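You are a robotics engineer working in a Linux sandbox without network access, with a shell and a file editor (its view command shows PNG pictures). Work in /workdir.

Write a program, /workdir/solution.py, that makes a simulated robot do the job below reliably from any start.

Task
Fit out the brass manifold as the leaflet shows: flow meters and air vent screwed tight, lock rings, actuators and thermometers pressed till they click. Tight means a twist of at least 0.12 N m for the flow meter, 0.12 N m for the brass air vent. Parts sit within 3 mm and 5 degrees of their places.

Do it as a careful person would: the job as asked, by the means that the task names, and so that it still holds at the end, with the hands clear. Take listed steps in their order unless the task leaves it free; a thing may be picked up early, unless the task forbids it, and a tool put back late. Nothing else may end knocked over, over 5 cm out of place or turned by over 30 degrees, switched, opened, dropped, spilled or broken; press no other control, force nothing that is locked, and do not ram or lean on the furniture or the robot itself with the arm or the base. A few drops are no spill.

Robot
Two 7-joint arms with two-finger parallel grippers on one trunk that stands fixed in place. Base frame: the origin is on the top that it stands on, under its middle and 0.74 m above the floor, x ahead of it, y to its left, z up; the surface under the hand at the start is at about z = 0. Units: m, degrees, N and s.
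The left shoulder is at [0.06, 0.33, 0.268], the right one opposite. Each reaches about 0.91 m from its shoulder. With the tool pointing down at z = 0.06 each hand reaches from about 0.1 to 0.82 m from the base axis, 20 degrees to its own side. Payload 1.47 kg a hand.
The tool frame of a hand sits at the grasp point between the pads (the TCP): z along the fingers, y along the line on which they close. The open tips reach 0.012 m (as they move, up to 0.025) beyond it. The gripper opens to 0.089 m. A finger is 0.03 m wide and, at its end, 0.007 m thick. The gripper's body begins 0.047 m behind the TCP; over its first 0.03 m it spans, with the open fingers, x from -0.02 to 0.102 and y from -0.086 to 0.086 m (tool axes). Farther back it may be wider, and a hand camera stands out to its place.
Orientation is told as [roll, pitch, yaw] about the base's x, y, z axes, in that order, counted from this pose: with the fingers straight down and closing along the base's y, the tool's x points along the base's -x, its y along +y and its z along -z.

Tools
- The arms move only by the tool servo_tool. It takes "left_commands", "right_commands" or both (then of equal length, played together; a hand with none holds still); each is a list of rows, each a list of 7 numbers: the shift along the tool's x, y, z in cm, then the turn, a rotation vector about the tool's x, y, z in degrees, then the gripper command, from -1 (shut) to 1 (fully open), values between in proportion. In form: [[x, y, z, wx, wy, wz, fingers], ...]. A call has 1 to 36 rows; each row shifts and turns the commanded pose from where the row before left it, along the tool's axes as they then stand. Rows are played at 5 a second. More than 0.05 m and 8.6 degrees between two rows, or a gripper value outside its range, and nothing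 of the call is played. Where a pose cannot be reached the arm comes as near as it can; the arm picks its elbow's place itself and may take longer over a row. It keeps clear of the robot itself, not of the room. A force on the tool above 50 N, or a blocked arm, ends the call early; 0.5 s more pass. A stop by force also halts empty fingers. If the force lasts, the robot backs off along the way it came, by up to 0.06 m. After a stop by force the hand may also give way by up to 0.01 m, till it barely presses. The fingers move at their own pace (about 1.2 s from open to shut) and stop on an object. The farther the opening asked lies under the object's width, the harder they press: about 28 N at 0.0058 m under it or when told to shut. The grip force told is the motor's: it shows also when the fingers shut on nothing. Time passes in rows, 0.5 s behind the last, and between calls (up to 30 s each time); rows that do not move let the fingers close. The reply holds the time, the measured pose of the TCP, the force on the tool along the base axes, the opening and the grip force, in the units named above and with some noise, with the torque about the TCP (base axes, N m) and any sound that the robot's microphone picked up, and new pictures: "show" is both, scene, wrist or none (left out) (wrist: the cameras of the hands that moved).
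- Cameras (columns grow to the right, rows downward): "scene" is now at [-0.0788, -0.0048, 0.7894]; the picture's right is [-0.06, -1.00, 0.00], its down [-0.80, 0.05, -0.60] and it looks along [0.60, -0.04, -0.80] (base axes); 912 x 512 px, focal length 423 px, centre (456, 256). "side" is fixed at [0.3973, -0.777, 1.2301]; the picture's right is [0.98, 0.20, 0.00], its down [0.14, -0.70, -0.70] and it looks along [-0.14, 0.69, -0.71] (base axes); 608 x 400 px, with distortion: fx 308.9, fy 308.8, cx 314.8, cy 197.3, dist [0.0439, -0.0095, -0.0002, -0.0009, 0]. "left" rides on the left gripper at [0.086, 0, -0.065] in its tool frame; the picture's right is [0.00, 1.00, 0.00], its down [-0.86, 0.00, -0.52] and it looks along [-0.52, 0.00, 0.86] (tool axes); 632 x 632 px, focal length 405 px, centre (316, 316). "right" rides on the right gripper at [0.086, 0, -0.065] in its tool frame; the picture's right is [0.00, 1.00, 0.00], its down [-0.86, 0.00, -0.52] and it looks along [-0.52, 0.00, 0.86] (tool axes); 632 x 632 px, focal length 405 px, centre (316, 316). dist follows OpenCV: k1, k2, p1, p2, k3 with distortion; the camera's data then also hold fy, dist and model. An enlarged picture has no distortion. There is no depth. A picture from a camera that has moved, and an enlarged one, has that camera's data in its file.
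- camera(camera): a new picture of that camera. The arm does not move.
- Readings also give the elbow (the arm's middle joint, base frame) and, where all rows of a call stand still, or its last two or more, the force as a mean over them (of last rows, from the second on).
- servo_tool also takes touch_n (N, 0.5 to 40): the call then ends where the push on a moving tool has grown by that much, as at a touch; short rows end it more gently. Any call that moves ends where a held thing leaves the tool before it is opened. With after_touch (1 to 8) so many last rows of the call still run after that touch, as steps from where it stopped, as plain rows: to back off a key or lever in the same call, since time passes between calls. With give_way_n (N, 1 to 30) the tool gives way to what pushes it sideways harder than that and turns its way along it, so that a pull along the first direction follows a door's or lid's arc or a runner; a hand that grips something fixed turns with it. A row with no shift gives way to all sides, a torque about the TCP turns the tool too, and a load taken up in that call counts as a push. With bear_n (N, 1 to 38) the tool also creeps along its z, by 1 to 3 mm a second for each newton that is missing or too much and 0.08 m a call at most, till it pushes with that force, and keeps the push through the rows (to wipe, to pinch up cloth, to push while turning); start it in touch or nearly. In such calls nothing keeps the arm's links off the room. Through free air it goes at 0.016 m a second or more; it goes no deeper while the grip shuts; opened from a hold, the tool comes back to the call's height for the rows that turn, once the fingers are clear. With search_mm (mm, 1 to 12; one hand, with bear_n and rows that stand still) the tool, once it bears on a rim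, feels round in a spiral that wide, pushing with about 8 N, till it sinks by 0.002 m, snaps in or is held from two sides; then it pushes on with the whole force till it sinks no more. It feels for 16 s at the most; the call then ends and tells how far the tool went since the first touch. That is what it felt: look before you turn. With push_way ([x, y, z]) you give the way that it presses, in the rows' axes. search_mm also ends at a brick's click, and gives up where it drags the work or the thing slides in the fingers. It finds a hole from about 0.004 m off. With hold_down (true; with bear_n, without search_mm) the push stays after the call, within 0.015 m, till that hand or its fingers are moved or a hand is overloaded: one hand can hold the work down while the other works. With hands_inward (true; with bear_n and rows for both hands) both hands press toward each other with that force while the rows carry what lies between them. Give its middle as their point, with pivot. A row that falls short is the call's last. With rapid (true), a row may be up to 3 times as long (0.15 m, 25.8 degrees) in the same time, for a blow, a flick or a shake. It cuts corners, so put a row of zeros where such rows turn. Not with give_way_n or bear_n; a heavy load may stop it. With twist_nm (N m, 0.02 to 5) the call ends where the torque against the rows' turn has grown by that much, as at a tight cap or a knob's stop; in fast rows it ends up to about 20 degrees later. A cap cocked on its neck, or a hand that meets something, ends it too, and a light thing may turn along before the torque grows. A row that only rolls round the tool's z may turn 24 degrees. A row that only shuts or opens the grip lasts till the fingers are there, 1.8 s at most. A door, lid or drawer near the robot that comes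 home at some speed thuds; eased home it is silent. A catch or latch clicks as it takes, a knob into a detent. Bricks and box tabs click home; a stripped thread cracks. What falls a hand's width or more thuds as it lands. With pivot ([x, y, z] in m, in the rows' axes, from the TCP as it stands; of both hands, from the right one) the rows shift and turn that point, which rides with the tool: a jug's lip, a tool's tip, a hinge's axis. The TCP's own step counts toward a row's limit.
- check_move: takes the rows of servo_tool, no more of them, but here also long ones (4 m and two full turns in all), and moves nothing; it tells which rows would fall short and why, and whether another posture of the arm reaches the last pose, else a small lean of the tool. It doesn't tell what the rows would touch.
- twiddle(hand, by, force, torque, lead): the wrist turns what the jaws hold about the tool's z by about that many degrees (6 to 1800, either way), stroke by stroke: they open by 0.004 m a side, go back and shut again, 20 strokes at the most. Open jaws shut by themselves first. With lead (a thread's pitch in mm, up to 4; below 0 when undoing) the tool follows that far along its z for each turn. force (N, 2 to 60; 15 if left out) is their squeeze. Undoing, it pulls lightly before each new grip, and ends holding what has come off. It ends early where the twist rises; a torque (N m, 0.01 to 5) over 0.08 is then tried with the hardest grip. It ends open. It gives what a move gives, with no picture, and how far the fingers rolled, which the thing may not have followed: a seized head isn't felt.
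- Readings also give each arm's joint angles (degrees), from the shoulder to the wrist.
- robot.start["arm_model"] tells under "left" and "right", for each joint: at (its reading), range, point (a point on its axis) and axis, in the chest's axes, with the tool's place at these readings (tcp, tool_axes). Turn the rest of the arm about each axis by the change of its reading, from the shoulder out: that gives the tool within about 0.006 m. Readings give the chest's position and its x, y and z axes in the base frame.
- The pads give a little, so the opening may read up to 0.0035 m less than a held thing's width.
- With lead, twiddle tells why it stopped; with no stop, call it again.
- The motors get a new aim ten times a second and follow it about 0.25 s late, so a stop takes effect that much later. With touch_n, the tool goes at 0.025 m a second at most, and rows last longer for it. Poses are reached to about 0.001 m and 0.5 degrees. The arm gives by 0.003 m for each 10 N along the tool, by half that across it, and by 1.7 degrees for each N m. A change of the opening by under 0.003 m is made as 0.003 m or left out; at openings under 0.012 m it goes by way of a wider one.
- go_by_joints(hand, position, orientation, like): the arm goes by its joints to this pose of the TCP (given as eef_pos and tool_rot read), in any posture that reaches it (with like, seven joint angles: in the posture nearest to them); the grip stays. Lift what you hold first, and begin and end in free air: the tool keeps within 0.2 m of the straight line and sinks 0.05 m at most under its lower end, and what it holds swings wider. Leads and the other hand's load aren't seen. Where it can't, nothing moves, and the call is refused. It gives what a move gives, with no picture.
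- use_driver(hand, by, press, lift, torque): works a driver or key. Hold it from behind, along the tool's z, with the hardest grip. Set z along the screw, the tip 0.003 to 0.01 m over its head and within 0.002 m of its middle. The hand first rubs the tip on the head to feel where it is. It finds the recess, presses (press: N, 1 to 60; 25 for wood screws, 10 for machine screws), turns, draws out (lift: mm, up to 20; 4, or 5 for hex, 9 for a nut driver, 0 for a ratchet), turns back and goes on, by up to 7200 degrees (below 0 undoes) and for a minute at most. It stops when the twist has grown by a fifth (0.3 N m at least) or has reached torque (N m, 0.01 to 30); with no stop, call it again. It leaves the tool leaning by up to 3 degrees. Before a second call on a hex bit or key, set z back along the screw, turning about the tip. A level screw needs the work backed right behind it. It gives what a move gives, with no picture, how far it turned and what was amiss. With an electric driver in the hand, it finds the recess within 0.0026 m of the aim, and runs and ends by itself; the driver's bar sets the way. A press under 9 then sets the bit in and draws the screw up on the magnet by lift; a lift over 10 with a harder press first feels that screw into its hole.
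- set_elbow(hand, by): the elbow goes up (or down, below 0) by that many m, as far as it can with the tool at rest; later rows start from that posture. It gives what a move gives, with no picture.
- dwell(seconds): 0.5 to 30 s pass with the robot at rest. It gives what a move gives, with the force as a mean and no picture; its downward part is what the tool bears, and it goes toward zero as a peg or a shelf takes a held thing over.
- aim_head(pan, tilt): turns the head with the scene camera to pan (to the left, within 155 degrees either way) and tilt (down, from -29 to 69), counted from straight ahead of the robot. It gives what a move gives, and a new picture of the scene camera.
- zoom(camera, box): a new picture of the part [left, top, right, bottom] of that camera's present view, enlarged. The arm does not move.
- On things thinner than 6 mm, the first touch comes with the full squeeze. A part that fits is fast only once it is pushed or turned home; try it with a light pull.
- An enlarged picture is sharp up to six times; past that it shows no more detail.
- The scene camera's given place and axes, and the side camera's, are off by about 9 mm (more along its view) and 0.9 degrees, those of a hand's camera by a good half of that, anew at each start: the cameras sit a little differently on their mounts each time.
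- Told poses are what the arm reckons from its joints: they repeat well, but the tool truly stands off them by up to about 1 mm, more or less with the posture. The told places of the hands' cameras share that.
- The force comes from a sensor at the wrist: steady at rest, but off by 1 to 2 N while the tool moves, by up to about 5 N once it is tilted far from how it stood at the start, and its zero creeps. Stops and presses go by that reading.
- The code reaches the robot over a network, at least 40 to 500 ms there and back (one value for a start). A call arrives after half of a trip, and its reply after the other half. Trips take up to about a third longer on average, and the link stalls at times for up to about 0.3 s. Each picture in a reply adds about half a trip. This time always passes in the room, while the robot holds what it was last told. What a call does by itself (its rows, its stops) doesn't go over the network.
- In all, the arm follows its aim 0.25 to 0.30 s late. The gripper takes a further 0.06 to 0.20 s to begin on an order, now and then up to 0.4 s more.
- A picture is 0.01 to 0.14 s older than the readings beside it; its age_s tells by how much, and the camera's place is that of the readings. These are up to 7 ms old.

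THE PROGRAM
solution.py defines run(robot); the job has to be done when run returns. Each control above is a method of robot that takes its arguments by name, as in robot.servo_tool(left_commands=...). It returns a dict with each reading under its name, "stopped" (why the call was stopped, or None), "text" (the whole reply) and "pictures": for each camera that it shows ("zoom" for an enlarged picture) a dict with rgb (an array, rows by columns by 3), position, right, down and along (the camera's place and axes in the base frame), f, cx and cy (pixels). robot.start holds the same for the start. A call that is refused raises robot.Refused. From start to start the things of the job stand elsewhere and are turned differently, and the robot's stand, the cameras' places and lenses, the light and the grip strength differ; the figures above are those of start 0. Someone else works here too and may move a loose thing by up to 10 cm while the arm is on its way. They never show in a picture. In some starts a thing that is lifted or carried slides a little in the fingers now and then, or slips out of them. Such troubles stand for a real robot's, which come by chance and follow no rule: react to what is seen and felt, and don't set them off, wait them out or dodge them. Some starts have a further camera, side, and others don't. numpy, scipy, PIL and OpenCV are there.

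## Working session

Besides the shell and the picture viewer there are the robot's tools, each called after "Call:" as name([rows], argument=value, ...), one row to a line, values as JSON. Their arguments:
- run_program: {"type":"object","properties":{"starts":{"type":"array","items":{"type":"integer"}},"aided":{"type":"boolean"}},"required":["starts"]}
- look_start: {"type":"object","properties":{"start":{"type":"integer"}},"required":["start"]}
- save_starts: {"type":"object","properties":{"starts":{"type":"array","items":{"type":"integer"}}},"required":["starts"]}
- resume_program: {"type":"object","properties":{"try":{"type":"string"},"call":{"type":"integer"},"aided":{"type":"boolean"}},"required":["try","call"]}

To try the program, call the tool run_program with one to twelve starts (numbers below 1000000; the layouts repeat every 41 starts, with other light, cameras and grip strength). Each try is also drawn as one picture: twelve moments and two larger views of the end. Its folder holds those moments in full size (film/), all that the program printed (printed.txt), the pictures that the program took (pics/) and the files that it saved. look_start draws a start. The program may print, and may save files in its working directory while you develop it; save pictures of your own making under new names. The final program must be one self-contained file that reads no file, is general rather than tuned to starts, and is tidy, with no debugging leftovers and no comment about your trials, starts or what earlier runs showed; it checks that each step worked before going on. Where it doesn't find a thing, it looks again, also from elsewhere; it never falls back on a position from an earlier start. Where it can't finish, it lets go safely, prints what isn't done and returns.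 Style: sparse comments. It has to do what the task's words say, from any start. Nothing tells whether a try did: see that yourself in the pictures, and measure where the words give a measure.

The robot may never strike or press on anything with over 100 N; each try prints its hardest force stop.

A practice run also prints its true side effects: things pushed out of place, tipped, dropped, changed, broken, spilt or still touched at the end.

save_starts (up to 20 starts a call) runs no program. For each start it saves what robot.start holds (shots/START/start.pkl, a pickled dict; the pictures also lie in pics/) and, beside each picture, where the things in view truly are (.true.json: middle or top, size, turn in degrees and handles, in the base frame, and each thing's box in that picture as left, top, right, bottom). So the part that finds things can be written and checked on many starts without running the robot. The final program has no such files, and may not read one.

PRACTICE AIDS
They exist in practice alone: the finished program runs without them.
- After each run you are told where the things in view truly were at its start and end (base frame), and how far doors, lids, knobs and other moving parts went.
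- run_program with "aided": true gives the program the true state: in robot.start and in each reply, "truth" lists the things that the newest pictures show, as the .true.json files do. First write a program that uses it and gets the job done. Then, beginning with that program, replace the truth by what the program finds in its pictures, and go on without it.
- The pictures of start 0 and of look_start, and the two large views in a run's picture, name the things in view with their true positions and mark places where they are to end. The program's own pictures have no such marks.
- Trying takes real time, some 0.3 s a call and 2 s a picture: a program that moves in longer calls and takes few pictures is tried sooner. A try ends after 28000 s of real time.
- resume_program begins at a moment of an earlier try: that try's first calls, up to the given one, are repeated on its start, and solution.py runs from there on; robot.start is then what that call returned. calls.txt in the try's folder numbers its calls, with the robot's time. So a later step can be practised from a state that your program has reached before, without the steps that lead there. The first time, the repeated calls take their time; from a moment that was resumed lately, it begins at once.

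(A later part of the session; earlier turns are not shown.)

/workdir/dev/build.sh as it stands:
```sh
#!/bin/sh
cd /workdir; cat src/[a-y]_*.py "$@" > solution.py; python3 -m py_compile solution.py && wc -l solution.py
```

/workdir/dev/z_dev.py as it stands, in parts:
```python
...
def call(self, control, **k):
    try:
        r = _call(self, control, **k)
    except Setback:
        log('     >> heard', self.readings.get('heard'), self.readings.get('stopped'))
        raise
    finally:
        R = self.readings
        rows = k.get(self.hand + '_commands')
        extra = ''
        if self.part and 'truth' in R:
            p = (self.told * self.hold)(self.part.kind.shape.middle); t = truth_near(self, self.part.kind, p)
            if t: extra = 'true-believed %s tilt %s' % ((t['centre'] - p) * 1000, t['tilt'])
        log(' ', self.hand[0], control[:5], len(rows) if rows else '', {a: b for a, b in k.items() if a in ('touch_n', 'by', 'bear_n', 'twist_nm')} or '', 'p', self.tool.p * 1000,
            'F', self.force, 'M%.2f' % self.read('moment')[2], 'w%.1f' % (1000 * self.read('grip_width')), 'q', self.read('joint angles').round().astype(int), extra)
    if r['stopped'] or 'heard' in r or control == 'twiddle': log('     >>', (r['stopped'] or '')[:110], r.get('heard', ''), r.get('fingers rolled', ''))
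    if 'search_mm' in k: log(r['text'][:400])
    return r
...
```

View /workdir/runs/015_start58/film.png

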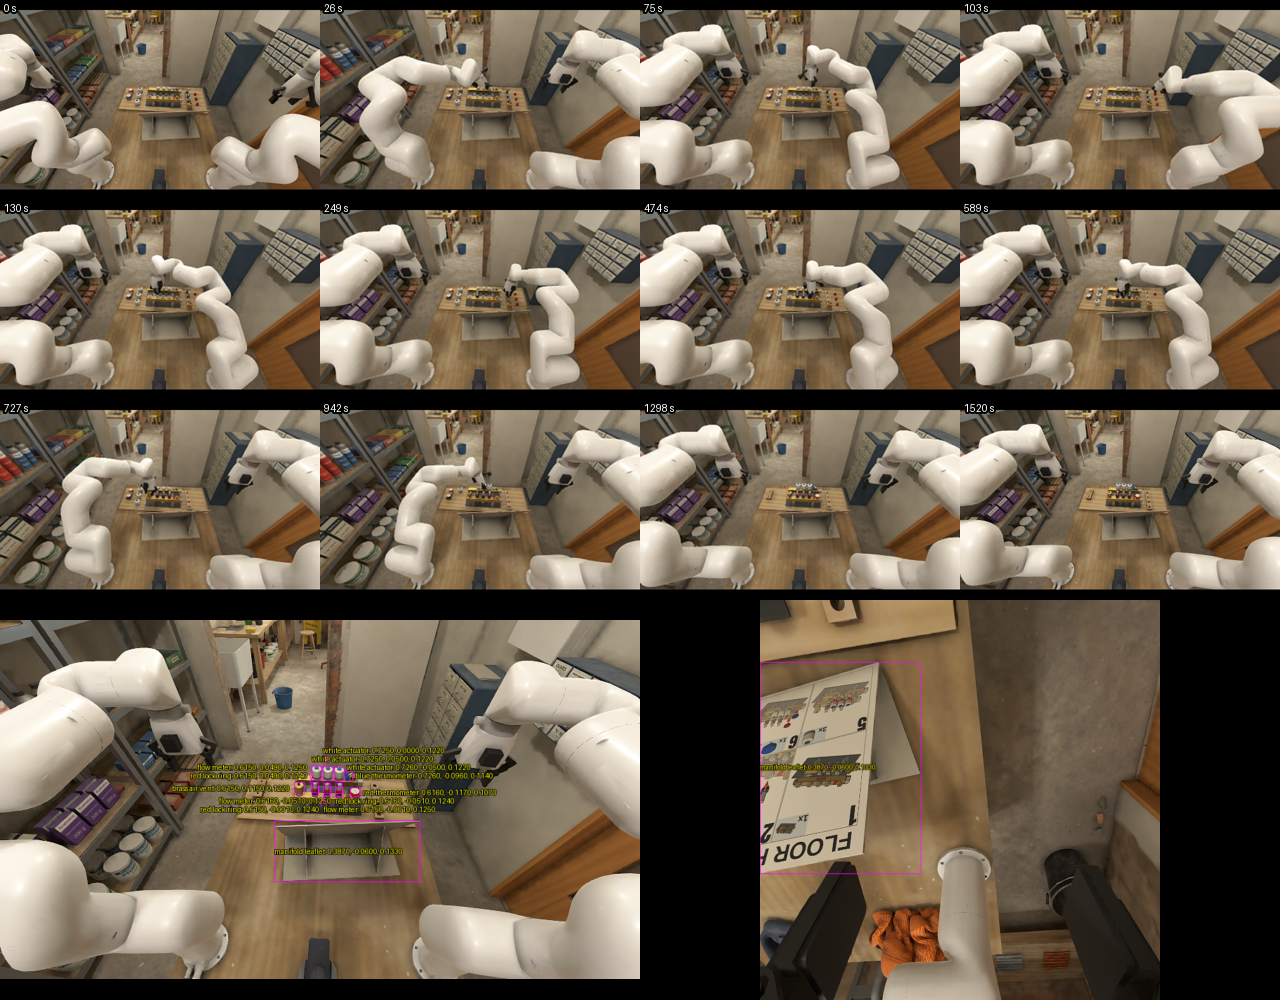

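```bash
cd /workdir; ls runs/015_start58/pics | grep png | sed -n '70,105p' | tr '\n' ' '; sed -n '405,454p' runs/015_start58/calls.txt | awk '{printf "%s:%s ", $1,$2}'; python3 - <<'E'
import cv2,glob,numpy as np
fs=sorted(glob.glob('/workdir/runs/015_start58/pics/*.png'))
fs=[f for f in fs if 455<int(f.split('/')[-1][:3])<535]
print([f.split('/')[-1] for f in fs])
ims=[cv2.putText(cv2.resize(cv2.imread(f),(420,420)),f.split('/')[-1],(5,20),0,0.6,(0,255,0),2) for f in fs[:12]]
while len(ims)%3: ims.append(ims[0]*0)
cv2.imwrite('/tmp/a.png',np.vstack([np.hstack(ims[i:i+3]) for i in range(0,len(ims),3)]))
E
```

```text
406_left.png 408_left.png 417_left.png 436_left.png 439_left.png 441_left.png 443_left.png 452_left.png 494_right.png 515_right.png 518_right.png 521_right.png 523_right.png 525_right.png 529_left.png 532_right.png 535_left.png 538_right.png 540_right.png 542_right.png 546_left.png 549_right.png 551_right.png 553_right.png 556_left.png 559_right.png 561_right.png 564_right.png 567_left.png 570_right.png 572_right.png 574_right.png 577_left.png 580_right.png 582_right.png 584_right.png 405:1106.0 406:1107.4 407:1109.5 408:1115.7 409:1116.9 410:1120.5 411:1121.6 412:1122.7 413:1125.0 414:1126.5 415:1128.0 416:1129.5 417:1131.0 418:1132.5 419:1134.0 420:1135.7 421:1137.2 422:1138.8 423:1140.4 424:1141.9 425:1143.5 426:1145.4 427:1147.0 428:1148.5 429:1150.1 430:1151.5 431:1153.0 432:1154.5 433:1156.1 434:1157.5 435:1159.0 436:1160.5 437:1162.0 438:1163.3 439:1164.6 440:1165.9 441:1167.3 442:1168.6 443:1169.9 444:1171.4 445:1172.7 446:1174.0 447:1178.7 448:1180.2 449:1184.6 450:1186.5 451:1190.3 452:1191.4 453:1192.5 454:1193.8 ['494_right.png', '515_right.png', '518_right.png', '521_right.png', '523_right.png', '525_right.png', '529_left.png', '532_right.png']
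```

View /tmp/a.png

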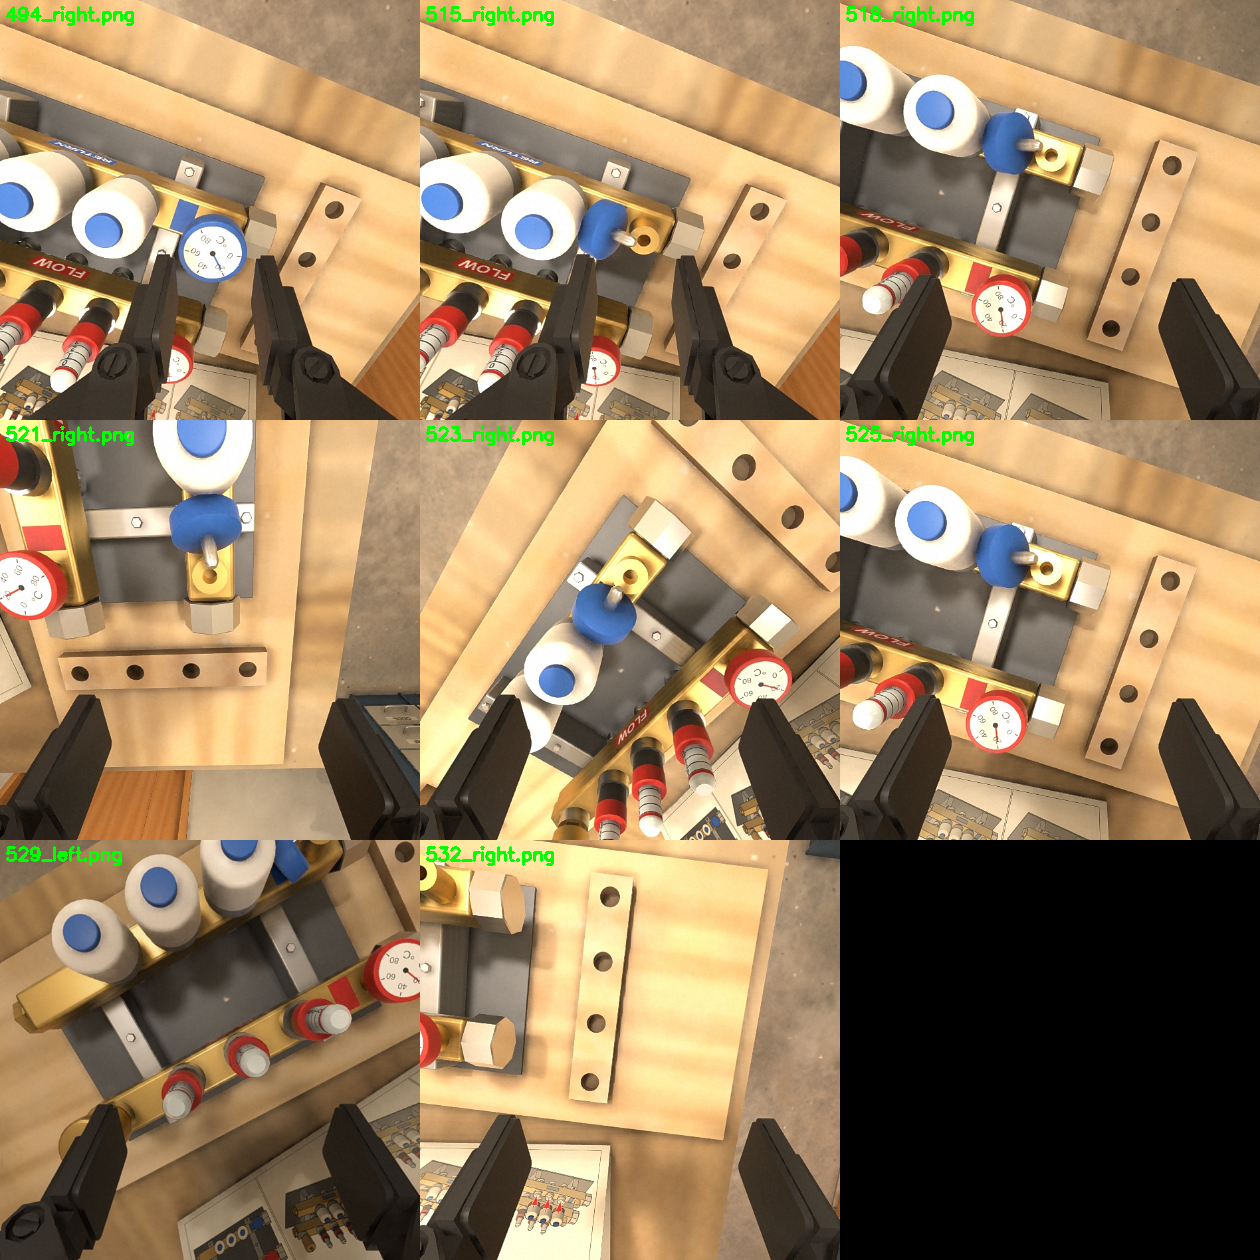

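```bash
cd /workdir; dev/build.sh dev/z_dev.py
```

```text
1598 solution.py
```

Call:
run_program(starts=[58,63,65,99], aided=true)

```text
start 58: the program ran to its end; ended at 1276 s after 484 calls; force stops 0; side effects: none; picture: runs/016_start58/film.png
truly, at the start (base frame, m): red lock ring middle [0.75, -0.305, 0.019], turned 90.0 degrees; flow meter middle [0.76, -0.23, 0.05], turned 90.0 degrees; flow meter middle [0.7, -0.23, 0.05], turned 90.0 degrees; white actuator middle [0.595, 0.225, 0.039], turned 90.0 degrees; red lock ring middle [0.685, -0.305, 0.019], turned 90.0 degrees; red lock ring middle [0.62, -0.305, 0.019], turned 90.0 degrees; brass air vent middle [0.58, -0.23, 0.047], turned 90.0 degrees; flow meter middle [0.64, -0.23, 0.05], turned 90.0 degrees; white actuator middle [0.755, 0.225, 0.039], turned 90.0 degrees; red thermometer middle [0.74, 0.315, 0.036], turned 90.0 degrees; white actuator middle [0.675, 0.225, 0.039], turned 90.0 degrees; blue thermometer middle [0.66, 0.315, 0.036], turned 90.0 degrees
truly, at the end (base frame, m): red lock ring middle [0.615, -0.05, 0.124], turned 121.0 degrees; flow meter middle [0.615, -0.05, 0.125], turned 110.0 degrees; flow meter middle [0.615, 0.0, 0.125], turned 113.0 degrees; white actuator middle [0.725, -0.05, 0.122], turned 74.0 degrees; red lock ring middle [0.615, 0.0, 0.124], turned 133.0 degrees; red lock ring middle [0.615, 0.05, 0.124], turned 116.0 degrees; brass air vent middle [0.614, 0.116, 0.122], turned 127.0 degrees; flow meter middle [0.615, 0.05, 0.125], turned 93.0 degrees; white actuator middle [0.725, 0.05, 0.122], turned 24.0 degrees; red thermometer middle [0.615, -0.116, 0.107], turned 54.0 degrees; white actuator middle [0.725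, 0.0, 0.122], turned 31.0 degrees; blue thermometer middle [0.725, -0.116, 0.107], turned 72.0 degrees; manifold leaflet middle [0.387, -0.06, 0.133], turned 96.0 degrees
The manifold is fitted out.
t 1275.8 cpu 56

start 63: the program ran to its end; ended at 1676 s after 680 calls; force stops 0; side effects: blue thermometer on the floor; picture: runs/016_start63/film.png
truly, at the start (base frame, m): red lock ring middle [0.75, -0.305, 0.019], turned 90.0 degrees; flow meter middle [0.76, -0.23, 0.05], turned 90.0 degrees; flow meter middle [0.7, -0.23, 0.05], turned 90.0 degrees; white actuator middle [0.595, 0.225, 0.039], turned 90.0 degrees; red lock ring middle [0.685, -0.305, 0.019], turned 90.0 degrees; red lock ring middle [0.62, -0.305, 0.019], turned 90.0 degrees; brass air vent middle [0.58, -0.23, 0.047], turned 90.0 degrees; flow meter middle [0.64, -0.23, 0.05], turned 90.0 degrees; white actuator middle [0.755, 0.225, 0.039], turned 90.0 degrees; red thermometer middle [0.74, 0.315, 0.036], turned 90.0 degrees; white actuator middle [0.675, 0.225, 0.039], turned 90.0 degrees; blue thermometer middle [0.66, 0.315, 0.036], turned 90.0 degrees; manifold leaflet middle [0.389, 0.073, 0.133], turned 83.0 degrees; brass manifold middle [0.67, -0.003, 0.061], turned 90.0 degrees
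truly, at the end (base frame, m): red lock ring middle [0.616, -0.05, 0.124], turned 136.0 degrees; flow meter middle [0.616, -0.05, 0.125], turned 120.0 degrees; flow meter middle [0.616, 0.0, 0.125], turned 114.0 degrees; white actuator middle [0.726, -0.05, 0.122], turned 49.0 degrees; red lock ring middle [0.616, 0.0, 0.124], turned 118.0 degrees; red lock ring middle [0.616, 0.05, 0.124], turned 113.0 degrees; brass air vent middle [0.616, 0.116, 0.122], turned 122.0 degrees; flow meter middle [0.616, 0.05, 0.125], turned 121.0 degrees; white actuator middle [0.726, 0.05, 0.122], turned 42.0 degrees; red thermometer middle [0.616, -0.116, 0.107], turned 45.0 degrees; white actuator middle [0.726, 0.0, 0.122], turned 28.0 degrees; blue thermometer middle [0.951, -0.009, -0.724], turned -169.0 degrees; manifold leaflet middle [0.389, 0.073, 0.133], turned 83.0 degrees
Setback: the fingers did not close on the blue thermometer as they should.
Setback: the fingers did not close on the blue thermometer as they should.
Setback: the blue thermometer is not in its seat.
Setback: no blue thermometer is to be found that a hand can take.
Setback: no blue thermometer is to be found that a hand can take.
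Not done: the blue thermometer on the RETURN bar, -116 mm from the middle loop.
t 1675.4 cpu 131

start 65: the program ran to its end; ended at 1548 s after 579 calls; force stops 0; side effects: none; picture: runs/016_start65/film.png
truly, at the start (base frame, m): red lock ring middle [0.75, -0.305, 0.019], turned 90.0 degrees; flow meter middle [0.76, -0.23, 0.05], turned 90.0 degrees; flow meter middle [0.7, -0.23, 0.05], turned 90.0 degrees; white actuator middle [0.595, 0.225, 0.039], turned 90.0 degrees; red lock ring middle [0.685, -0.305, 0.019], turned 90.0 degrees; red lock ring middle [0.62, -0.305, 0.019], turned 90.0 degrees; brass air vent middle [0.58, -0.23, 0.047], turned 90.0 degrees; flow meter middle [0.64, -0.23, 0.05], turned 90.0 degrees; white actuator middle [0.755, 0.225, 0.039], turned 90.0 degrees; red thermometer middle [0.74, 0.315, 0.036], turned 90.0 degrees; white actuator middle [0.675, 0.225, 0.039], turned 90.0 degrees; blue thermometer middle [0.66, 0.315, 0.036], turned 90.0 degrees
truly, at the end (base frame, m): red lock ring middle [0.615, -0.05, 0.124], turned 116.0 degrees; flow meter middle [0.615, -0.05, 0.125], turned 116.0 degrees; flow meter middle [0.615, 0.0, 0.125], turned 112.0 degrees; white actuator middle [0.725, -0.05, 0.122], turned 93.0 degrees; red lock ring middle [0.615, 0.0, 0.124], turned 130.0 degrees; red lock ring middle [0.615, 0.05, 0.124], turned 117.0 degrees; brass air vent middle [0.615, 0.116, 0.122], turned 128.0 degrees; flow meter middle [0.615, 0.05, 0.125], turned 92.0 degrees; white actuator middle [0.725, 0.05, 0.122], turned 36.0 degrees; red thermometer middle [0.615, -0.116, 0.107], turned 50.0 degrees; white actuator middle [0.725, 0.0, 0.122], turned 33.0 degrees; blue thermometer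 middle [0.725, -0.116, 0.107], turned 156.0 degrees; manifold leaflet middle [0.389, -0.071, 0.133], turned 95.0 degrees
Setback: the actuator is no longer where it was.
Setback: the fingers did not close on the blue thermometer as they should.
Setback: the blue thermometer slipped out of the fingers.
Setback: the blue thermometer had to be laid anew.
Setback: the blue thermometer is no longer where it was.
Setback: the blue thermometer had to be laid anew.
The manifold is fitted out.
t 1547.4 cpu 241

start 99: the program ran to its end; ended at 1146 s after 502 calls; force stops 0; side effects: none; picture: runs/016_start99/film.png
truly, at the start (base frame, m): red lock ring middle [0.75, -0.305, 0.019], turned 90.0 degrees; flow meter middle [0.76, -0.23, 0.05], turned 90.0 degrees; flow meter middle [0.7, -0.23, 0.05], turned 90.0 degrees; white actuator middle [0.595, 0.225, 0.039], turned 90.0 degrees; red lock ring middle [0.685, -0.305, 0.019], turned 90.0 degrees; red lock ring middle [0.62, -0.305, 0.019], turned 90.0 degrees; brass air vent middle [0.58, -0.23, 0.047], turned 90.0 degrees; flow meter middle [0.64, -0.23, 0.05], turned 90.0 degrees; white actuator middle [0.755, 0.225, 0.039], turned 90.0 degrees; red thermometer middle [0.74, 0.315, 0.036], turned 90.0 degrees; white actuator middle [0.675, 0.225, 0.039], turned 90.0 degrees; blue thermometer middle [0.66, 0.315, 0.036], turned 90.0 degrees
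truly, at the end (base frame, m): red lock ring middle [0.615, -0.05, 0.124], turned 113.0 degrees; flow meter middle [0.615, -0.05, 0.125], turned 111.0 degrees; flow meter middle [0.615, 0.0, 0.125], turned 116.0 degrees; white actuator middle [0.725, -0.05, 0.122], turned 84.0 degrees; red lock ring middle [0.615, 0.0, 0.124], turned 123.0 degrees; red lock ring middle [0.615, 0.05, 0.124], turned 121.0 degrees; brass air vent middle [0.614, 0.116, 0.122], turned 119.0 degrees; flow meter middle [0.615, 0.05, 0.125], turned 96.0 degrees; white actuator middle [0.725, 0.05, 0.122], turned 31.0 degrees; red thermometer middle [0.615, -0.116, 0.107], turned 45.0 degrees; white actuator middle [0.725, 0.0, 0.122], turned 34.0 degrees; blue thermometer middle [0.725, -0.116, 0.107], turned 75.0 degrees; manifold leaflet middle [0.387, -0.06, 0.133], turned 96.0 degrees
The manifold is fitted out.
t 1145.9 cpu 56
```

```bash
cd /workdir; for s in 58 63; do echo "=== $s"; t0=$(grep "== fit blue" runs/016_start$s/log.txt | head -1 | awk '{print $1}'); awk -v a=$t0 '$1+0>=a' runs/016_start$s/log.txt | grep -v "commanded pose\|VIEW\|align\|search" | sed -E 's/ q \[[^]]*\]//; s/ servo//; s/\{.touch_n.: ([0-9]+)\}/T\1/; s/true-believed/tb/; s/ +/ /g' | cut -c1-170 | head -$([ $s = 58 ] && echo 75 || echo 150); done
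```

```text
=== 58
1169.5 l 1 p [ -58.6 -113. 200.2] F [-0. -0.1 0.2] M-0.01 w48.4 
1169.5 == in_seat 0.1s True sure 0.98 red thermometer [ -54.9 -116.1 91. ] t0 tb [-0.2 -0. 0.2] true tilt 0
1169.5 == fit blue thermometer [ 55. -116. 104.] t0
1169.5 == pick blue thermometer [ -9.1 314.8 19.9] t0 left [ 9.9 0. 40.8] t146 [-16.5 321.4 60.7] t146 lean 34 w41 open 55
1173.3 l 1 p [ -58.7 -112.8 200.1] F [ 0.1 -0. 0.3] M-0.01 w54.3 
1176.8 l 13 p [-16. 320.3 203.1] F [ 0.1 -0.2 0.4] M-0.01 w54.3 
1178.0 l 1 p [-16. 321.2 203.2] F [0.1 0.2 0.2] M-0.03 w54.3 
1183.8 l 23 T6 p [-15.7 320.8 90.1] F [0.1 0.1 0.8] M-0.03 w54.3 
1184.9 l 1 p [-15.9 320.9 89.7] F [0.1 0.1 0.7] M-0.03 w54.3 
1187.2 l 6 T6 p [-15.6 321.6 61.3] F [0.6 0.2 0.7] M-0.06 w54.3 
1188.3 l 1 p [-15.6 321.7 61.3] F [0.3 0.4 0.6] M-0.06 w54.3 
1189.8 l 1 T10 p [-16.7 321.4 61.3] F [0.2 0.3 0.2] M-0.05 w54.3 
1190.9 l 1 T10 p [-15.6 321.5 60.1] F [-0.1 0. 0.3] M-0.01 w54.3 
1192.0 l 1 T10 p [-15.6 321.9 61.5] F [0.2 0.2 0.4] M-0.05 w54.3 
1194.2 l 1 p [-17.3 322.3 64.4] F [-5.5 0.9 7.5] M-0.08 w40.3 
1195.5 l 2 p [-16. 321.4 75.7] F [ 0.2 -0. 0.2] M-0.04 w40.3 tb [4.3 4.7 0.8] tilt 0
1197.6 l 6 p [-17.3 323. 219.2] F [0.5 0.4 0.2] M-0.07 w40.3 tb [4.9 5.2 0.4] tilt 0
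1197.6 == insert [ 55. -116. 104.] t0
1203.8 l 26 p [ 55.8 -102.8 219.6] F [0.4 0.5 0.3] M-0.05 w40.3 tb [5.1 3.4 0.9] tilt 0
1204.9 l 1 p [ 54.9 -103.3 219.2] F [0. 0.1 0.4] M-0.03 w40.3 tb [6.1 2.9 0.3] tilt 0
1204.9 == hold foot [-1.7 -0.4 0.9] turn [0. 0.1 0. ]
1209.0 l 13 T6 p [ 55.9 -104.2 159.3] F [ 0.2 -0. 0.5] M-0.02 w40.3 tb [5.7 2. 2.2] tilt 0
1210.1 l 1 T10 p [ 55.8 -104.2 159.5] F [ 0.4 -0.2 0.5] M-0.04 w40.3 tb [5.6 1.9 2.1] tilt 0
1211.2 l 1 T10 p [ 54.3 -103.9 159.1] F [0.6 0.2 0.2] M-0.06 w40.3 tb [5.9 1.6 2.5] tilt 0
1212.3 l 1 T10 p [ 55.4 -103.8 158.9] F [ 0.4 -0.1 0.4] M-0.04 w40.3 tb [6.1 2.5 2.7] tilt 0
1214.4 l 6 T4 p [ 55.6 -103.8 153.3] F [0.1 0.3 1. ] M-0.02 w40.3 tb [5.8 1.6 2.2] tilt 0
1215.9 l 3 T12 p [ 55.8 -103.9 153.3] F [-1.2 0.9 4.1] M-0.03 w40.3 tb [5.5 1.7 2.2] tilt 0
1217.5 l 3 T12 p [ 55.5 -103.7 153.2] F [ 0.3 -0.5 5.1] M-0.02 w40.3 tb [5.7 1.6 2.3] tilt 1
1219.0 l 3 T12 p [ 55.5 -103.7 153.2] F [-1.3 1.4 7.4] M-0.04 w40.3 tb [5.7 1.6 2.3] tilt 0
1220.5 l 3 T12 p [ 55.5 -103.6 153.2] F [-0.6 0.1 6.9] M-0.03 w40.3 tb [5.6 1.6 2.3] tilt 1
1222.0 l 3 T12 p [ 55.5 -103.6 153.2] F [-1. 0.3 7.9] M-0.04 w40.3 tb [5.6 1.6 2.2] tilt 1
1223.4 l 2 p [ 55. -103.5 153.2] F [ 1.6 -0.8 5.6] M-0.04 w40.3 tb [6.1 2.5 2.2] tilt 1
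1224.7 l 2 p [ 55.2 -103.6 153.2] F [0.5 0.2 4.2] M-0.02 w40.3 tb [6. 2.5 2.3] tilt 0
1226.0 l 2 p [ 55.1 -103.6 153.3] F [0.8 0.2 3.5] M-0.02 w40.3 tb [6.1 2.4 2.2] tilt 0
1227.3 l 2 p [ 54.9 -103.6 153.3] F [0.1 0.2 3. ] M-0.03 w40.3 tb [5.5 2.4 2.2] tilt 0
1228.7 l 2 p [ 54. -102.6 153.4] F [-0.9 0.5 2.1] M-0.01 w40.3 tb [5.3 2.4 2.1] tilt 0
1230.4 l 4 T4 p [ 54.4 -102.8 153.4] F [-0.2 0.6 1.5] M-0.04 w40.3 tb [6. 1.6 2.1] tilt 0
1230.4 == feel_for_hole
1237.4 l 2 {'bear_n': 9} p [ 49.1 -105.6 146.8] F [ 0.6 -0.5 1.7] M-0.02 w40.3 tb [6. 1.5 2.7] tilt 1
1237.4 t: 1237.4
1237.4 == press blue thermometer [ -8.6 315.1 20. ] t0 [ 55. -116. 104.] t0
1238.9 l 3 T12 p [ 49.2 -105.5 146.8] F [-1.6 0.8 4.7] M-0.04 w40.3 tb [5.9 2.5 2.7] tilt 1
1240.5 l 3 T12 p [ 49.2 -105.4 146.7] F [-3.6 2.1 7.6] M-0.06 w40.3 tb [5.9 2.4 2.7] tilt 2
1242.1 l 3 T12 p [ 49.1 -105.3 146.5] F [-1.8 0.5 8.8] M-0.05 w40.3 tb [5.8 2.5 2.9] tilt 2
1243.7 l 3 T12 p [ 49. -105. 140.9] F [ 2. -1.6 5.7] M-0.01 w40.3 tb [5.8 2.2 2.5] tilt 2
1245.2 l 3 T12 p [ 49.1 -105. 140.9] F [-2.1 0.6 9.4] M-0.04 w40.3 tb [5.8 2.2 2.5] tilt 2
1246.7 l 3 T12 p [ 48.9 -105. 140.8] F [-1.4 0.6 11.1] M-0.05 w40.3 tb [5.9 2.3 2.5] tilt 2
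1248.2 l 3 T12 p [ 48.8 -104.9 140.4] F [-1. 0.8 13.4] M-0.04 w40.3 tb [5.8 2.2 1.9] tilt 2
1249.7 l 3 T12 p [ 48.9 -104.7 140.2] F [-2.7 2. 16.4] M-0.05 w40.3 tb [5.7 2. 2.1] tilt 3
1251.2 l 3 T12 p [ 48.7 -104.6 139.8] F [-1.5 0.6 17.4] M-0.04 w40.3 tb [5.7 2.1 2.4] tilt 3
1252.7 l 3 T12 p [ 48.7 -104.7 139.1] F [-3. 1.6 20.6] M-0.06 w40.3 tb [5.7 2.2 2.1] tilt 3
1254.2 l 3 T12 p [ 48.5 -104.6 138.8] F [-0.8 0. 21.6] M-0.04 w40.3 tb [5.7 2.2 2.4] tilt 3
1255.8 l 3 T12 p [ 48.4 -104.7 138.2] F [-2.3 1.1 24.5] M-0.07 w40.3 tb [5.8 2.3 3. ] tilt 3
1257.3 l 3 T12 p [ 48.7 -105.1 134.9] F [ 0.2 -0. 23.1] M-0.05 w40.3 tb [5.5 1.7 2.3] tilt 2
1257.3 >> snap 
1258.6 l 2 p [ 48.7 -105.1 134.9] F [ 5.8 -3.8 14.7] M-0.02 w40.3 tb [5.5 1.7 2.3] tilt 2
1259.9 l 2 p [ 48.8 -105.3 134.9] F [ 6.4 -3.9 9.4] M-0.02 w40.3 tb [5.5 1.7 2.3] tilt 2
1261.2 l 2 p [ 49. -105.4 135. ] F [ 4.9 -2.6 7.3] M-0.01 w40.3 tb [5.5 1.7 2.3] tilt 1
1262.5 l 2 p [ 49.2 -105.5 135. ] F [ 3.4 -1.3 5.4] M-0.02 w40.3 tb [5.5 1.7 2.4] tilt 1
1263.8 l 2 p [ 49.4 -105.5 135.2] F [ 1.8 -0.5 5.1] M-0.03 w40.3 tb [5.4 1.6 2.2] tilt 1
1265.1 l 2 p [ 49.4 -105.5 135.2] F [ 2.7 -1.2 3.1] M-0.02 w40.3 tb [5.4 1.6 2.2] tilt 1
1266.4 l 1 p [ 47.3 -105.5 131.6] F [0.3 0.2 0.4] M-0.05 w49.3 
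1267.7 l 2 p [ 47.9 -105.8 147.5] F [ 0.3 -0. 0.1] M-0.04 w49.3 
1269.4 l 3 p [ 46.6 -105.3 202. ] F [0.3 0.3 0.7] M-0.05 w49.3 
1270.5 l 1 p [ 46.6 -105.3 201.8] F [0.2 0.2 0.6] M-0.04 w49.3 
1270.5 == in_seat 0.2s True sure 1.05 blue thermometer [ 55. -116. 91.9] t0 tb [-0.1 -0.8 -0.6] true tilt 1
1275.8 l 18 p [-246.5 380.1 381.7] F [0.3 0.2 0.4] M-0.01 w49.3 
1275.8 SURE {'flow meter': [0.89, 0.94, 1.06], 'lock ring': [0.92, 1.0, 1.05], 'air vent': [0.8, 0.87, 1.03], 'actuator': [0.75, 0.84, 1.02], 'red thermometer': [0.98, 0.
=== 63
1197.5 l 1 p [ -58.1 -113.9 200.4] F [ 0.6 0.1 -0.2] M-0.04 w48.3 
1197.5 == in_seat 0.2s True sure 0.99 red thermometer [ -54.9 -116. 90.9] t0 tb [-1.9 -0.6 -0.3] true tilt 0
1197.5 == fit blue thermometer [ 55. -116. 104.] t0
1197.5 == pick blue thermometer [-11.5 315.2 20. ] t0 left [ 9.9 0. 40.8] t146 [-20.5 311.2 60.8] t146 lean 34 w41 open 55
1201.4 l 1 p [ -58. -113.8 200.4] F [ 0.6 0. -0.1] M-0.04 w54.4 
1204.8 l 13 p [-18.1 310.3 201. ] F [ 0.5 0. -0.4] M0.00 w54.4 
1205.8 l 1 p [-18.2 310.7 200.8] F [ 0.6 0. -0.4] M0.00 w54.4 
1211.5 l 23 T6 p [-21.6 311.6 88.7] F [ 0.6 -0.1 -0.1] M0.01 w54.4 
1212.6 l 1 p [-21.6 311.6 88.8] F [ 0.7 -0.2 -0. ] M0.01 w54.4 
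1214.9 l 6 T6 p [-21.3 309.6 60.4] F [ 0.6 0.1 -0.2] M-0.01 w54.4 
1216.0 l 1 p [-21.2 309.8 60.8] F [ 0.7 0. -0.1] M0.00 w54.4 
1217.2 l 1 T10 p [-20.7 311.6 60.2] F [ 0.7 0.2 -0.1] M0.00 w54.4 
1218.2 l 1 T10 p [-20.8 309.9 60.8] F [ 0.7 -0.2 -0.2] M0.01 w54.4 
1219.3 l 1 T10 p [-21.1 310.5 59.9] F [ 0.7 -0.1 -0.3] M0.00 w54.4 
1221.2 l 1 p [-22.1 313.5 60.1] F [-2.7 3.2 1. ] M-0.23 w46.4 
1223.1 l 1 p [-22.3 313.5 60.4] F [ 0.8 -0.2 -0. ] M0.02 w57.0 
1223.1 SETBACK the fingers did not close on the blue thermometer as they should
1224.4 l 2 p [-21.6 310.8 75.4] F [ 0.6 -0.1 -0.6] M0.00 w57.0 
1226.4 l 6 p [-22.6 313.6 200.7] F [ 0.9 0. -0.1] M0.02 w56.3 
1226.4 == fit blue thermometer [ 55. -116. 104.] t0
1228.4 l 1 p [-22.2 313.6 200.9] F [ 0.8 -0.1 -0.4] M0.01 w89.0 
1230.7 l 7 p [-82.6 318.9 199.9] F [ 0.8 0. -0.2] M-0.02 w89.0 
1231.7 l 1 p [-82.1 318.8 200.2] F [ 0.9 0. -0.3] M-0.02 w89.0 
1231.7 == in_seat 0.2s False sure 0.00 blue thermometer [-11.9 314.6 19.6] t0 tb [-0.7 0.7 -0.3] true tilt 0
1231.7 == pick blue thermometer [-11.6 316.2 20. ] t0 left [ 9.9 0. 40.8] t146 [-20.3 311.4 60.8] t146 lean 34 w41 open 55
1236.0 l 1 p [-82.2 318.8 200.1] F [ 0.7 0.1 -0.3] M-0.03 w54.7 
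1238.4 l 8 p [-19.4 312.4 202.5] F [ 0.9 -0.1 0.1] M0.01 w54.7 
1239.4 l 1 p [-20.2 311.8 202. ] F [ 0.7 -0.3 -0.1] M0.03 w54.7 
1245.1 l 23 T6 p [-19.7 311.8 89.3] F [ 0.8 -0.3 -0. ] M0.02 w54.7 
1246.2 l 1 p [-19.8 311.8 89.5] F [ 0.9 -0.2 -0.1] M0.02 w54.7 
1248.5 l 6 T6 p [-21.7 309.9 60.1] F [ 0.9 -0.1 -0.1] M0.02 w54.7 
1249.5 l 1 p [-21.8 309.9 60.2] F [ 0.9 -0.2 -0.1] M0.02 w54.7 
1250.8 l 1 T10 p [-20.8 310.6 60.4] F [ 0.9 -0.1 -0.2] M0.02 w54.7 
1253.0 l 1 p [-22. 312.9 60.6] F [-2.3 2.7 1.1] M-0.29 w47.7 
1255.3 l 1 p [-22.4 313.3 61.1] F [ 0.6 -0.1 -0.1] M0.00 w57.3 
1255.3 SETBACK the fingers did not close on the blue thermometer as they should
1256.5 l 2 p [-20.5 310.7 75.2] F [ 0.8 -0.3 -0.4] M0.03 w57.3 
1258.6 l 6 p [-22.4 312.8 201.7] F [ 0.9 -0.2 -0.4] M0.02 w57.3 
1258.6 == fit blue thermometer [ 55. -116. 104.] t0
1260.2 l 1 p [-22.1 312.5 201.7] F [ 0.9 -0.2 -0.3] M0.02 w89.0 
1262.7 l 8 p [-82.8 320.1 199.8] F [ 0.7 0. -0.3] M-0.01 w89.0 
1263.7 l 1 p [-82.2 320. 200.2] F [ 0.9 0. -0.2] M-0.01 w89.0 
1263.7 == in_seat 0.2s False sure 0.00 blue thermometer [-12.3 315. 19.6] t0 tb [-0.4 0.3 -0.3] true tilt 0
1263.7 == pick blue thermometer [-11.5 315.9 20. ] t0 left [ 9.9 0. 40.8] t146 [-19. 322.3 60.8] t146 lean 34 w41 open 55
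1267.8 l 1 p [-82.3 320. 200.2] F [ 0.9 0. -0.2] M-0.01 w54.7 
1270.6 l 9 p [-18.3 321.7 201.5] F [ 0.7 0. -0.2] M-0.04 w54.7 
1271.7 l 1 p [-18.5 321.9 201.6] F [ 0.6 0.1 -0.3] M-0.05 w54.7 
1277.4 l 23 T6 p [-20.9 323.1 89.2] F [ 0.7 0.1 -0.1] M-0.06 w54.7 
1278.4 l 1 p [-20.9 323.1 89.5] F [ 0.6 0.1 -0.1] M-0.05 w54.7 
1280.7 l 6 T6 p [-19.7 322.9 60.3] F [0.9 0. 0.1] M-0.07 w54.7 
1281.7 l 1 p [-19.7 322.9 60.3] F [ 0.8 0. -0.1] M-0.06 w54.7 
1282.9 l 1 T10 p [-19.8 322.7 60.2] F [ 0.9 0. -0.2] M-0.06 w54.7 
1284.5 l 1 p [-21.8 322.9 63.6] F [-7.4 0.2 8.2] M-0.15 w40.3 
1285.8 l 2 p [-19.9 322.7 75.1] F [ 0.9 0.1 -0.5] M-0.07 w40.3 tb [3.3 4.2 0.2] tilt 1
1287.8 l 6 p [-21.3 322.6 219. ] F [ 0.8 -0.2 -0.6] M-0.05 w40.3 tb [ 3.7 4.3 -0.6] tilt 1
1287.8 == insert [ 55. -116. 104.] t0
1294.2 l 26 p [ 55.8 -102.7 220.9] F [ 0.7 -0.1 -0.6] M-0.08 w40.3 tb [4.2 2.8 0.2] tilt 0
1295.2 l 1 p [ 55.9 -102.5 221.1] F [ 0.8 -0.1 -0.6] M-0.07 w40.3 tb [ 4.1 2.6 -0. ] tilt 0
1295.2 == hold foot [-5.5 0.7 6.9] turn [ 0. 3.4 -0. ]
1299.2 l 12 T6 p [ 58.1 -105.6 166.4] F [ 0.8 0. -0.3] M-0.07 w40.3 tb [5.6 1.2 7.9] tilt 4
1300.2 l 1 T10 p [ 56.9 -105.6 166.4] F [ 0.6 0. -0.5] M-0.06 w40.3 tb [6.4 1.2 8.9] tilt 4
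1302.4 l 7 T4 p [ 56.5 -105.4 153.9] F [ 0.7 0.1 -0.4] M-0.07 w40.3 tb [5.7 1.3 8.3] tilt 3
1302.4 == press blue thermometer [-12.2 315.9 19.6] t0 [ 55. -116. 104.] t0
1303.8 l 3 T12 p [ 56.9 -105.5 153.8] F [0.2 0.4 2.5] M-0.07 w40.3 tb [6.1 1.4 8.4] tilt 3
1305.2 l 3 T12 p [ 57.1 -105.5 154. ] F [-0.2 1.3 5. ] M-0.08 w40.3 tb [5.9 1.5 8.2] tilt 3
1306.6 l 3 T12 p [ 56.9 -105.3 153.9] F [-0.3 0.7 7.3] M-0.08 w40.3 tb [5.9 1.4 8.3] tilt 3
1308.0 l 3 T12 p [ 56.9 -105.3 153.9] F [-1.9 1.8 10.2] M-0.10 w40.3 tb [5.9 1.5 8.2] tilt 3
1309.5 l 3 T12 p [ 57. -105.2 153.8] F [-1.9 1. 12.2] M-0.10 w40.3 tb [5.6 1.5 8.3] tilt 3
1310.9 l 3 T12 p [ 56.8 -105.2 153.8] F [-2.2 1.8 14.7] M-0.09 w40.3 tb [5.7 1.6 8.3] tilt 2
1312.4 l 3 T12 p [ 56.8 -105.1 153.7] F [-2.4 1.3 17.4] M-0.10 w40.3 tb [5.6 1.6 8.4] tilt 2
1313.8 l 3 T12 p [ 56.7 -105. 153.7] F [-1.5 1.7 18.8] M-0.11 w40.3 tb [5.5 1.6 8.3] tilt 2
1315.3 l 3 T12 p [ 56.8 -105.1 153.4] F [-1.9 1.1 21.2] M-0.11 w40.3 tb [5.3 1.8 8.6] tilt 2
1316.8 l 3 T12 p [ 56.7 -105. 153.3] F [-2.3 1.8 23.8] M-0.10 w40.3 tb [5.3 1.8 8.7] tilt 2
1318.2 l 3 T12 p [ 56.6 -104.9 153.3] F [-2.2 1.2 26.2] M-0.10 w40.3 tb [5.3 1.9 8.6] tilt 2
1319.6 l 3 T12 p [ 56.5 -104.9 153.2] F [-2.3 1.8 28.5] M-0.11 w40.3 tb [5.2 1.9 8.7] tilt 2
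1321.7 l 3 T12 p [ 56.1 -104.5 153.2] F [0.7 0.2 0.3] M-0.07 w40.3 tb [5.6 1.7 8.7] tilt 1
1323.1 l 3 T12 p [ 56.5 -104.7 153.2] F [-0.4 0.7 3.4] M-0.08 w40.3 tb [6. 1.9 8.6] tilt 1
1324.5 l 3 T12 p [ 56.6 -104.6 153.1] F [-0.8 0.3 6. ] M-0.09 w40.3 tb [5.9 2. 8.7] tilt 1
1326.0 l 3 T12 p [ 57.1 -104.7 153.1] F [-0.6 0.6 8.4] M-0.08 w40.3 tb [5.2 2.2 8.7] tilt 1
1327.5 l 3 T12 p [ 57.1 -104.7 153. ] F [-2.3 1.6 11.4] M-0.10 w40.3 tb [5.2 2.2 8.7] tilt 1
1328.9 l 3 T12 p [ 57. -104.7 153. ] F [-2.6 2.1 13.6] M-0.08 w40.3 tb [5.2 2.3 8.7] tilt 1
1330.3 l 3 T12 p [ 56.8 -104.5 152.9] F [-0.8 0.7 16. ] M-0.07 w40.3 tb [5.1 2.3 8.8] tilt 1
1331.7 l 3 T12 p [ 56.8 -104.5 152.9] F [-2.3 1.8 18.8] M-0.09 w40.3 tb [5.1 2.3 8.8] tilt 2
1333.2 l 3 T12 p [ 56.6 -104.4 152.8] F [-1.4 0.9 20.9] M-0.08 w40.3 tb [5. 2.3 8.8] tilt 2
1334.6 l 3 T12 p [ 56.6 -104.4 152.8] F [-1.4 0.6 23.3] M-0.07 w40.3 tb [4.9 2.4 8.8] tilt 2
1336.1 l 3 T12 p [ 56.7 -104.5 152.7] F [-2.6 1.6 26.1] M-0.10 w40.3 tb [4.8 2.6 8.8] tilt 2
1337.5 l 3 T12 p [ 56.4 -104.4 152.7] F [-1.6 1. 28.1] M-0.09 w40.3 tb [4.8 2.7 8.8] tilt 2
1338.8 l 2 p [ 56.2 -104.2 152.8] F [ 5.3 -3.2 17.4] M-0.06 w40.3 tb [5.1 2.2 8.8] tilt 2
1340.0 l 2 p [ 55.8 -103.9 152.7] F [ 3.6 -2. 12.1] M-0.05 w40.3 tb [4.9 1.7 9. ] tilt 2
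1341.3 l 2 p [ 55.2 -103.6 152.9] F [ 2.4 -0.9 9. ] M-0.08 w40.3 tb [5.9 2.2 8.8] tilt 1
1342.5 l 2 p [ 55.3 -103.7 152.9] F [ 2.5 -1.2 6.1] M-0.06 w40.3 tb [5.9 2.2 8.9] tilt 1
1343.7 l 2 p [ 54.9 -103.4 153. ] F [ 1.7 -1. 3.9] M-0.07 w40.3 tb [5.5 1.8 8.8] tilt 1
1344.9 l 2 p [ 55. -103.5 153. ] F [ 1.5 -0.1 3. ] M-0.07 w40.3 tb [5.4 1.8 8.8] tilt 1
1346.4 l 1 p [ 54. -103.3 150.3] F [ 0.8 -0.2 -0.3] M-0.06 w49.3 
1346.4 == approach blue thermometer [ 55.4 -116.3 100.1] t4 [ 55. -116. 104.] t0 
1347.7 l 2 p [ 53.7 -103.2 165. ] F [ 0.8 -0.2 -0.2] M-0.06 w49.3 
1349.1 l 2 p [ 54.4 -103.7 202.8] F [ 0.8 0. -0. ] M-0.08 w49.3 
1353.7 l 18 p [-251.4 379.7 380.5] F [ 0.9 0. -0.2] M-0.02 w49.3 
1355.1 r 1 p [-252.9 -379.2 380.2] F [-1.3 -0.1 0.5] M-0.04 w33.9 
1359.6 r 14 p [ 62.3 -112.6 202.7] F [-1.3 0.3 -0.2] M-0.06 w33.9 
1361.4 r 1 p [ 62.6 -112.9 201.6] F [-1.3 0.3 -0.2] M-0.06 w33.9 
1361.4 == in_seat 1.1s False sure 1.02 blue thermometer [ 55.4 -116.3 100.1] t4 tb [5.5 1.8 8.8] true tilt 0
1365.2 r 7 T6 p [ 63. -112.8 168.1] F [-1.3 0.4 0.1] M-0.06 w33.9 
1366.6 r 1 p [ 62.8 -112.7 168.6] F [-1.4 0.5 0.8] M-0.06 w25.9 
1368.1 r 10 T4 p [ 63.2 -112.7 168.6] F [-1.5 0.4 0.8] M-0.07 w25.9 
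1369.5 r 3 T12 p [ 63.6 -112.6 168.5] F [-2.5 0. 3.9] M-0.08 w25.9 
1371.0 r 3 T12 p [ 63.5 -112.7 168.4] F [-3.2 -0.2 6.5] M-0.07 w25.9 
1372.4 r 3 T12 p [ 63.7 -112.6 168.5] F [-4.2 -0.5 9.8] M-0.08 w25.9 
1373.9 r 3 T12 p [ 63.2 -112.9 168.3] F [-4.4 -0.7 11.7] M-0.07 w26.2 
1375.3 r 3 T12 p [ 63.1 -112.9 168.3] F [-4.7 -0.6 15.2] M-0.08 w26.2 
1376.8 r 3 T12 p [ 62.3 -113. 168.2] F [-4.5 -0.6 18.1] M-0.07 w26.9 
1378.3 r 3 T12 p [ 62. -113.3 168.2] F [-5.4 -0.2 20.8] M-0.08 w26.9 
1380.1 r 3 T12 p [ 61.5 -114.1 166.7] F [-1.9 0.2 1.2] M-0.05 w25.6 
1381.5 r 3 T12 p [ 61.4 -114.1 166.6] F [-2.9 -0.1 4. ] M-0.06 w25.6 
1383.0 r 3 T12 p [ 61.2 -114.2 166.6] F [-2.5 -0.1 6.7] M-0.06 w25.6 
1384.4 r 3 T12 p [ 61.1 -114.2 166.5] F [-3.5 -0.4 10. ] M-0.06 w25.9 
1385.8 r 3 T12 p [ 61.3 -114.2 166.5] F [-5.4 -1. 13.4] M-0.06 w26.2 
1387.2 r 3 T12 p [ 61.1 -114.3 166.5] F [-5.8 -1.2 16.1] M-0.06 w26.2 
1389.0 r 3 T12 p [ 61.3 -114.3 165.6] F [-0.9 0.4 1.8] M-0.08 w26.2 
1390.4 r 3 T12 p [ 61.2 -114.6 163.1] F [-1.1 0.5 -0.2] M-0.08 w26.2 
1390.4 >> thud 
1391.8 r 3 T12 p [ 61.1 -114.4 159.5] F [-1.1 0.5 0.1] M-0.06 w26.2 
1393.2 r 3 T12 p [ 61.2 -114.5 157.1] F [-1.1 0.4 -0. ] M-0.07 w26.2 
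1394.7 r 3 T12 p [ 61.5 -114.5 153.5] F [-1. 0.5 -0. ] M-0.08 w26.2 
1396.1 r 3 T12 p [ 61.3 -114.4 150.9] F [-1.1 0.5 0.1] M-0.08 w26.2 
1397.5 r 1 p [ 61.2 -114.4 150.9] F [-1. 0.4 0.1] M-0.07 w34.6 
1398.7 r 2 p [ 61.3 -114.3 166.1] F [-1. 0.4 -0.1] M-0.07 w34.6 
1400.7 r 2 p [ 61.3 -114.4 201.7] F [-1.2 0.3 -0.1] M-0.06 w34.6 
1401.8 r 1 p [ 61.3 -114.4 201.7] F [-1. 0.4 -0.1] M-0.07 w34.6 
1401.8 == in_seat 1.1s False sure 0.04 blue thermometer [ 55.4 -116.3 100.1] t4 tb [ 221. 105.8 -841.1] true tilt 180
1406.0 r 1 p [ 61.1 -114.7 201.4] F [-1.1 0.4 -0. ] M-0.07 w89.0 
1407.9 r 5 p [ -6.5 -137.5 203.8] F [-0.7 0.9 -0.2] M-0.10 w89.0 
1408.9 r 1 p [ -6.6 -137.6 203.6] F [-0.9 0.8 -0.5] M-0.11 w89.0 
1408.9 == in_seat 1.1s False sure 0.13 blue thermometer [ 55.4 -116.3 100.1] t4 tb [ 221. 105.8 -841.1] true tilt 180
1413.9 r 13 p [ 55.1 -157. 200.9] F [-1.1 0.1 0.3] M-0.08 w89.0 
1415.0 r 1 p [ 55. -157.1 200.7] F [-1.1 0.1 0.2] M-0.07 w89.0 
1415.0 == in_seat 1.1s False sure 0.08 blue thermometer [ 55.4 -116.3 100.1] t4 tb [ 221. 105.8 -841.1] true tilt 180
1424.1 r 34 p [ 27.7 -84.3 199.9] F [-1.4 -0.1 0.3] M-0.02 w89.0 
1425.2 r 1 p [ 27.8 -84.4 199.8] F [-1.5 0. 0.4] M-0.02 w89.0 
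1425.2 == in_seat 1.1s False sure 0.08 blue thermometer [ 55.4 -116.3 100.1] t4 tb [ 221. 105.8 -841.1] true tilt 180
1425.2 SETBACK the blue thermometer is not in its seat
1425.2 == fit blue thermometer [ 55. -116. 104.] t0
1430.6 r 14 p [ -11. -141.4 200.9] F [-0.9 0.7 -0.5] M-0.10 w89.0 
1431.6 r 1 p [ -10.8 -141.4 199.7] F [-0.9 0.7 -0.6] M-0.12 w89.0 
1431.6 == in_seat 1.1s False sure 0.15 blue thermometer [ 55.4 -116.3 100.1] t4 tb [ 221. 105.8 -841.1] true tilt 180
1435.2 r 4 p [-62.2 -35.8 200.9] F [-0.5 0.5 -0.8] M-0.09 w89.0 
1436.2 r 1 p [-62.7 -35.8 200.6] F [-0.7 0.5 -0.8] M-0.11 w89.0 
1436.2 == in_seat 0.8s False sure 0.13 blue thermometer [ 55.4 -116.3 100.1] t4 tb [ 221. 105.8 -841.1] true tilt 180
1440.2 r 7 p [ -70.5 -270.2 200.3] F [-1.2 0.6 -1.1] M-0.10 w89.0 
1441.3 r 1 p [ -70.4 -270.5 200.6] F [-1. 0.6 -0.8] M-0.10 w89.0 
```

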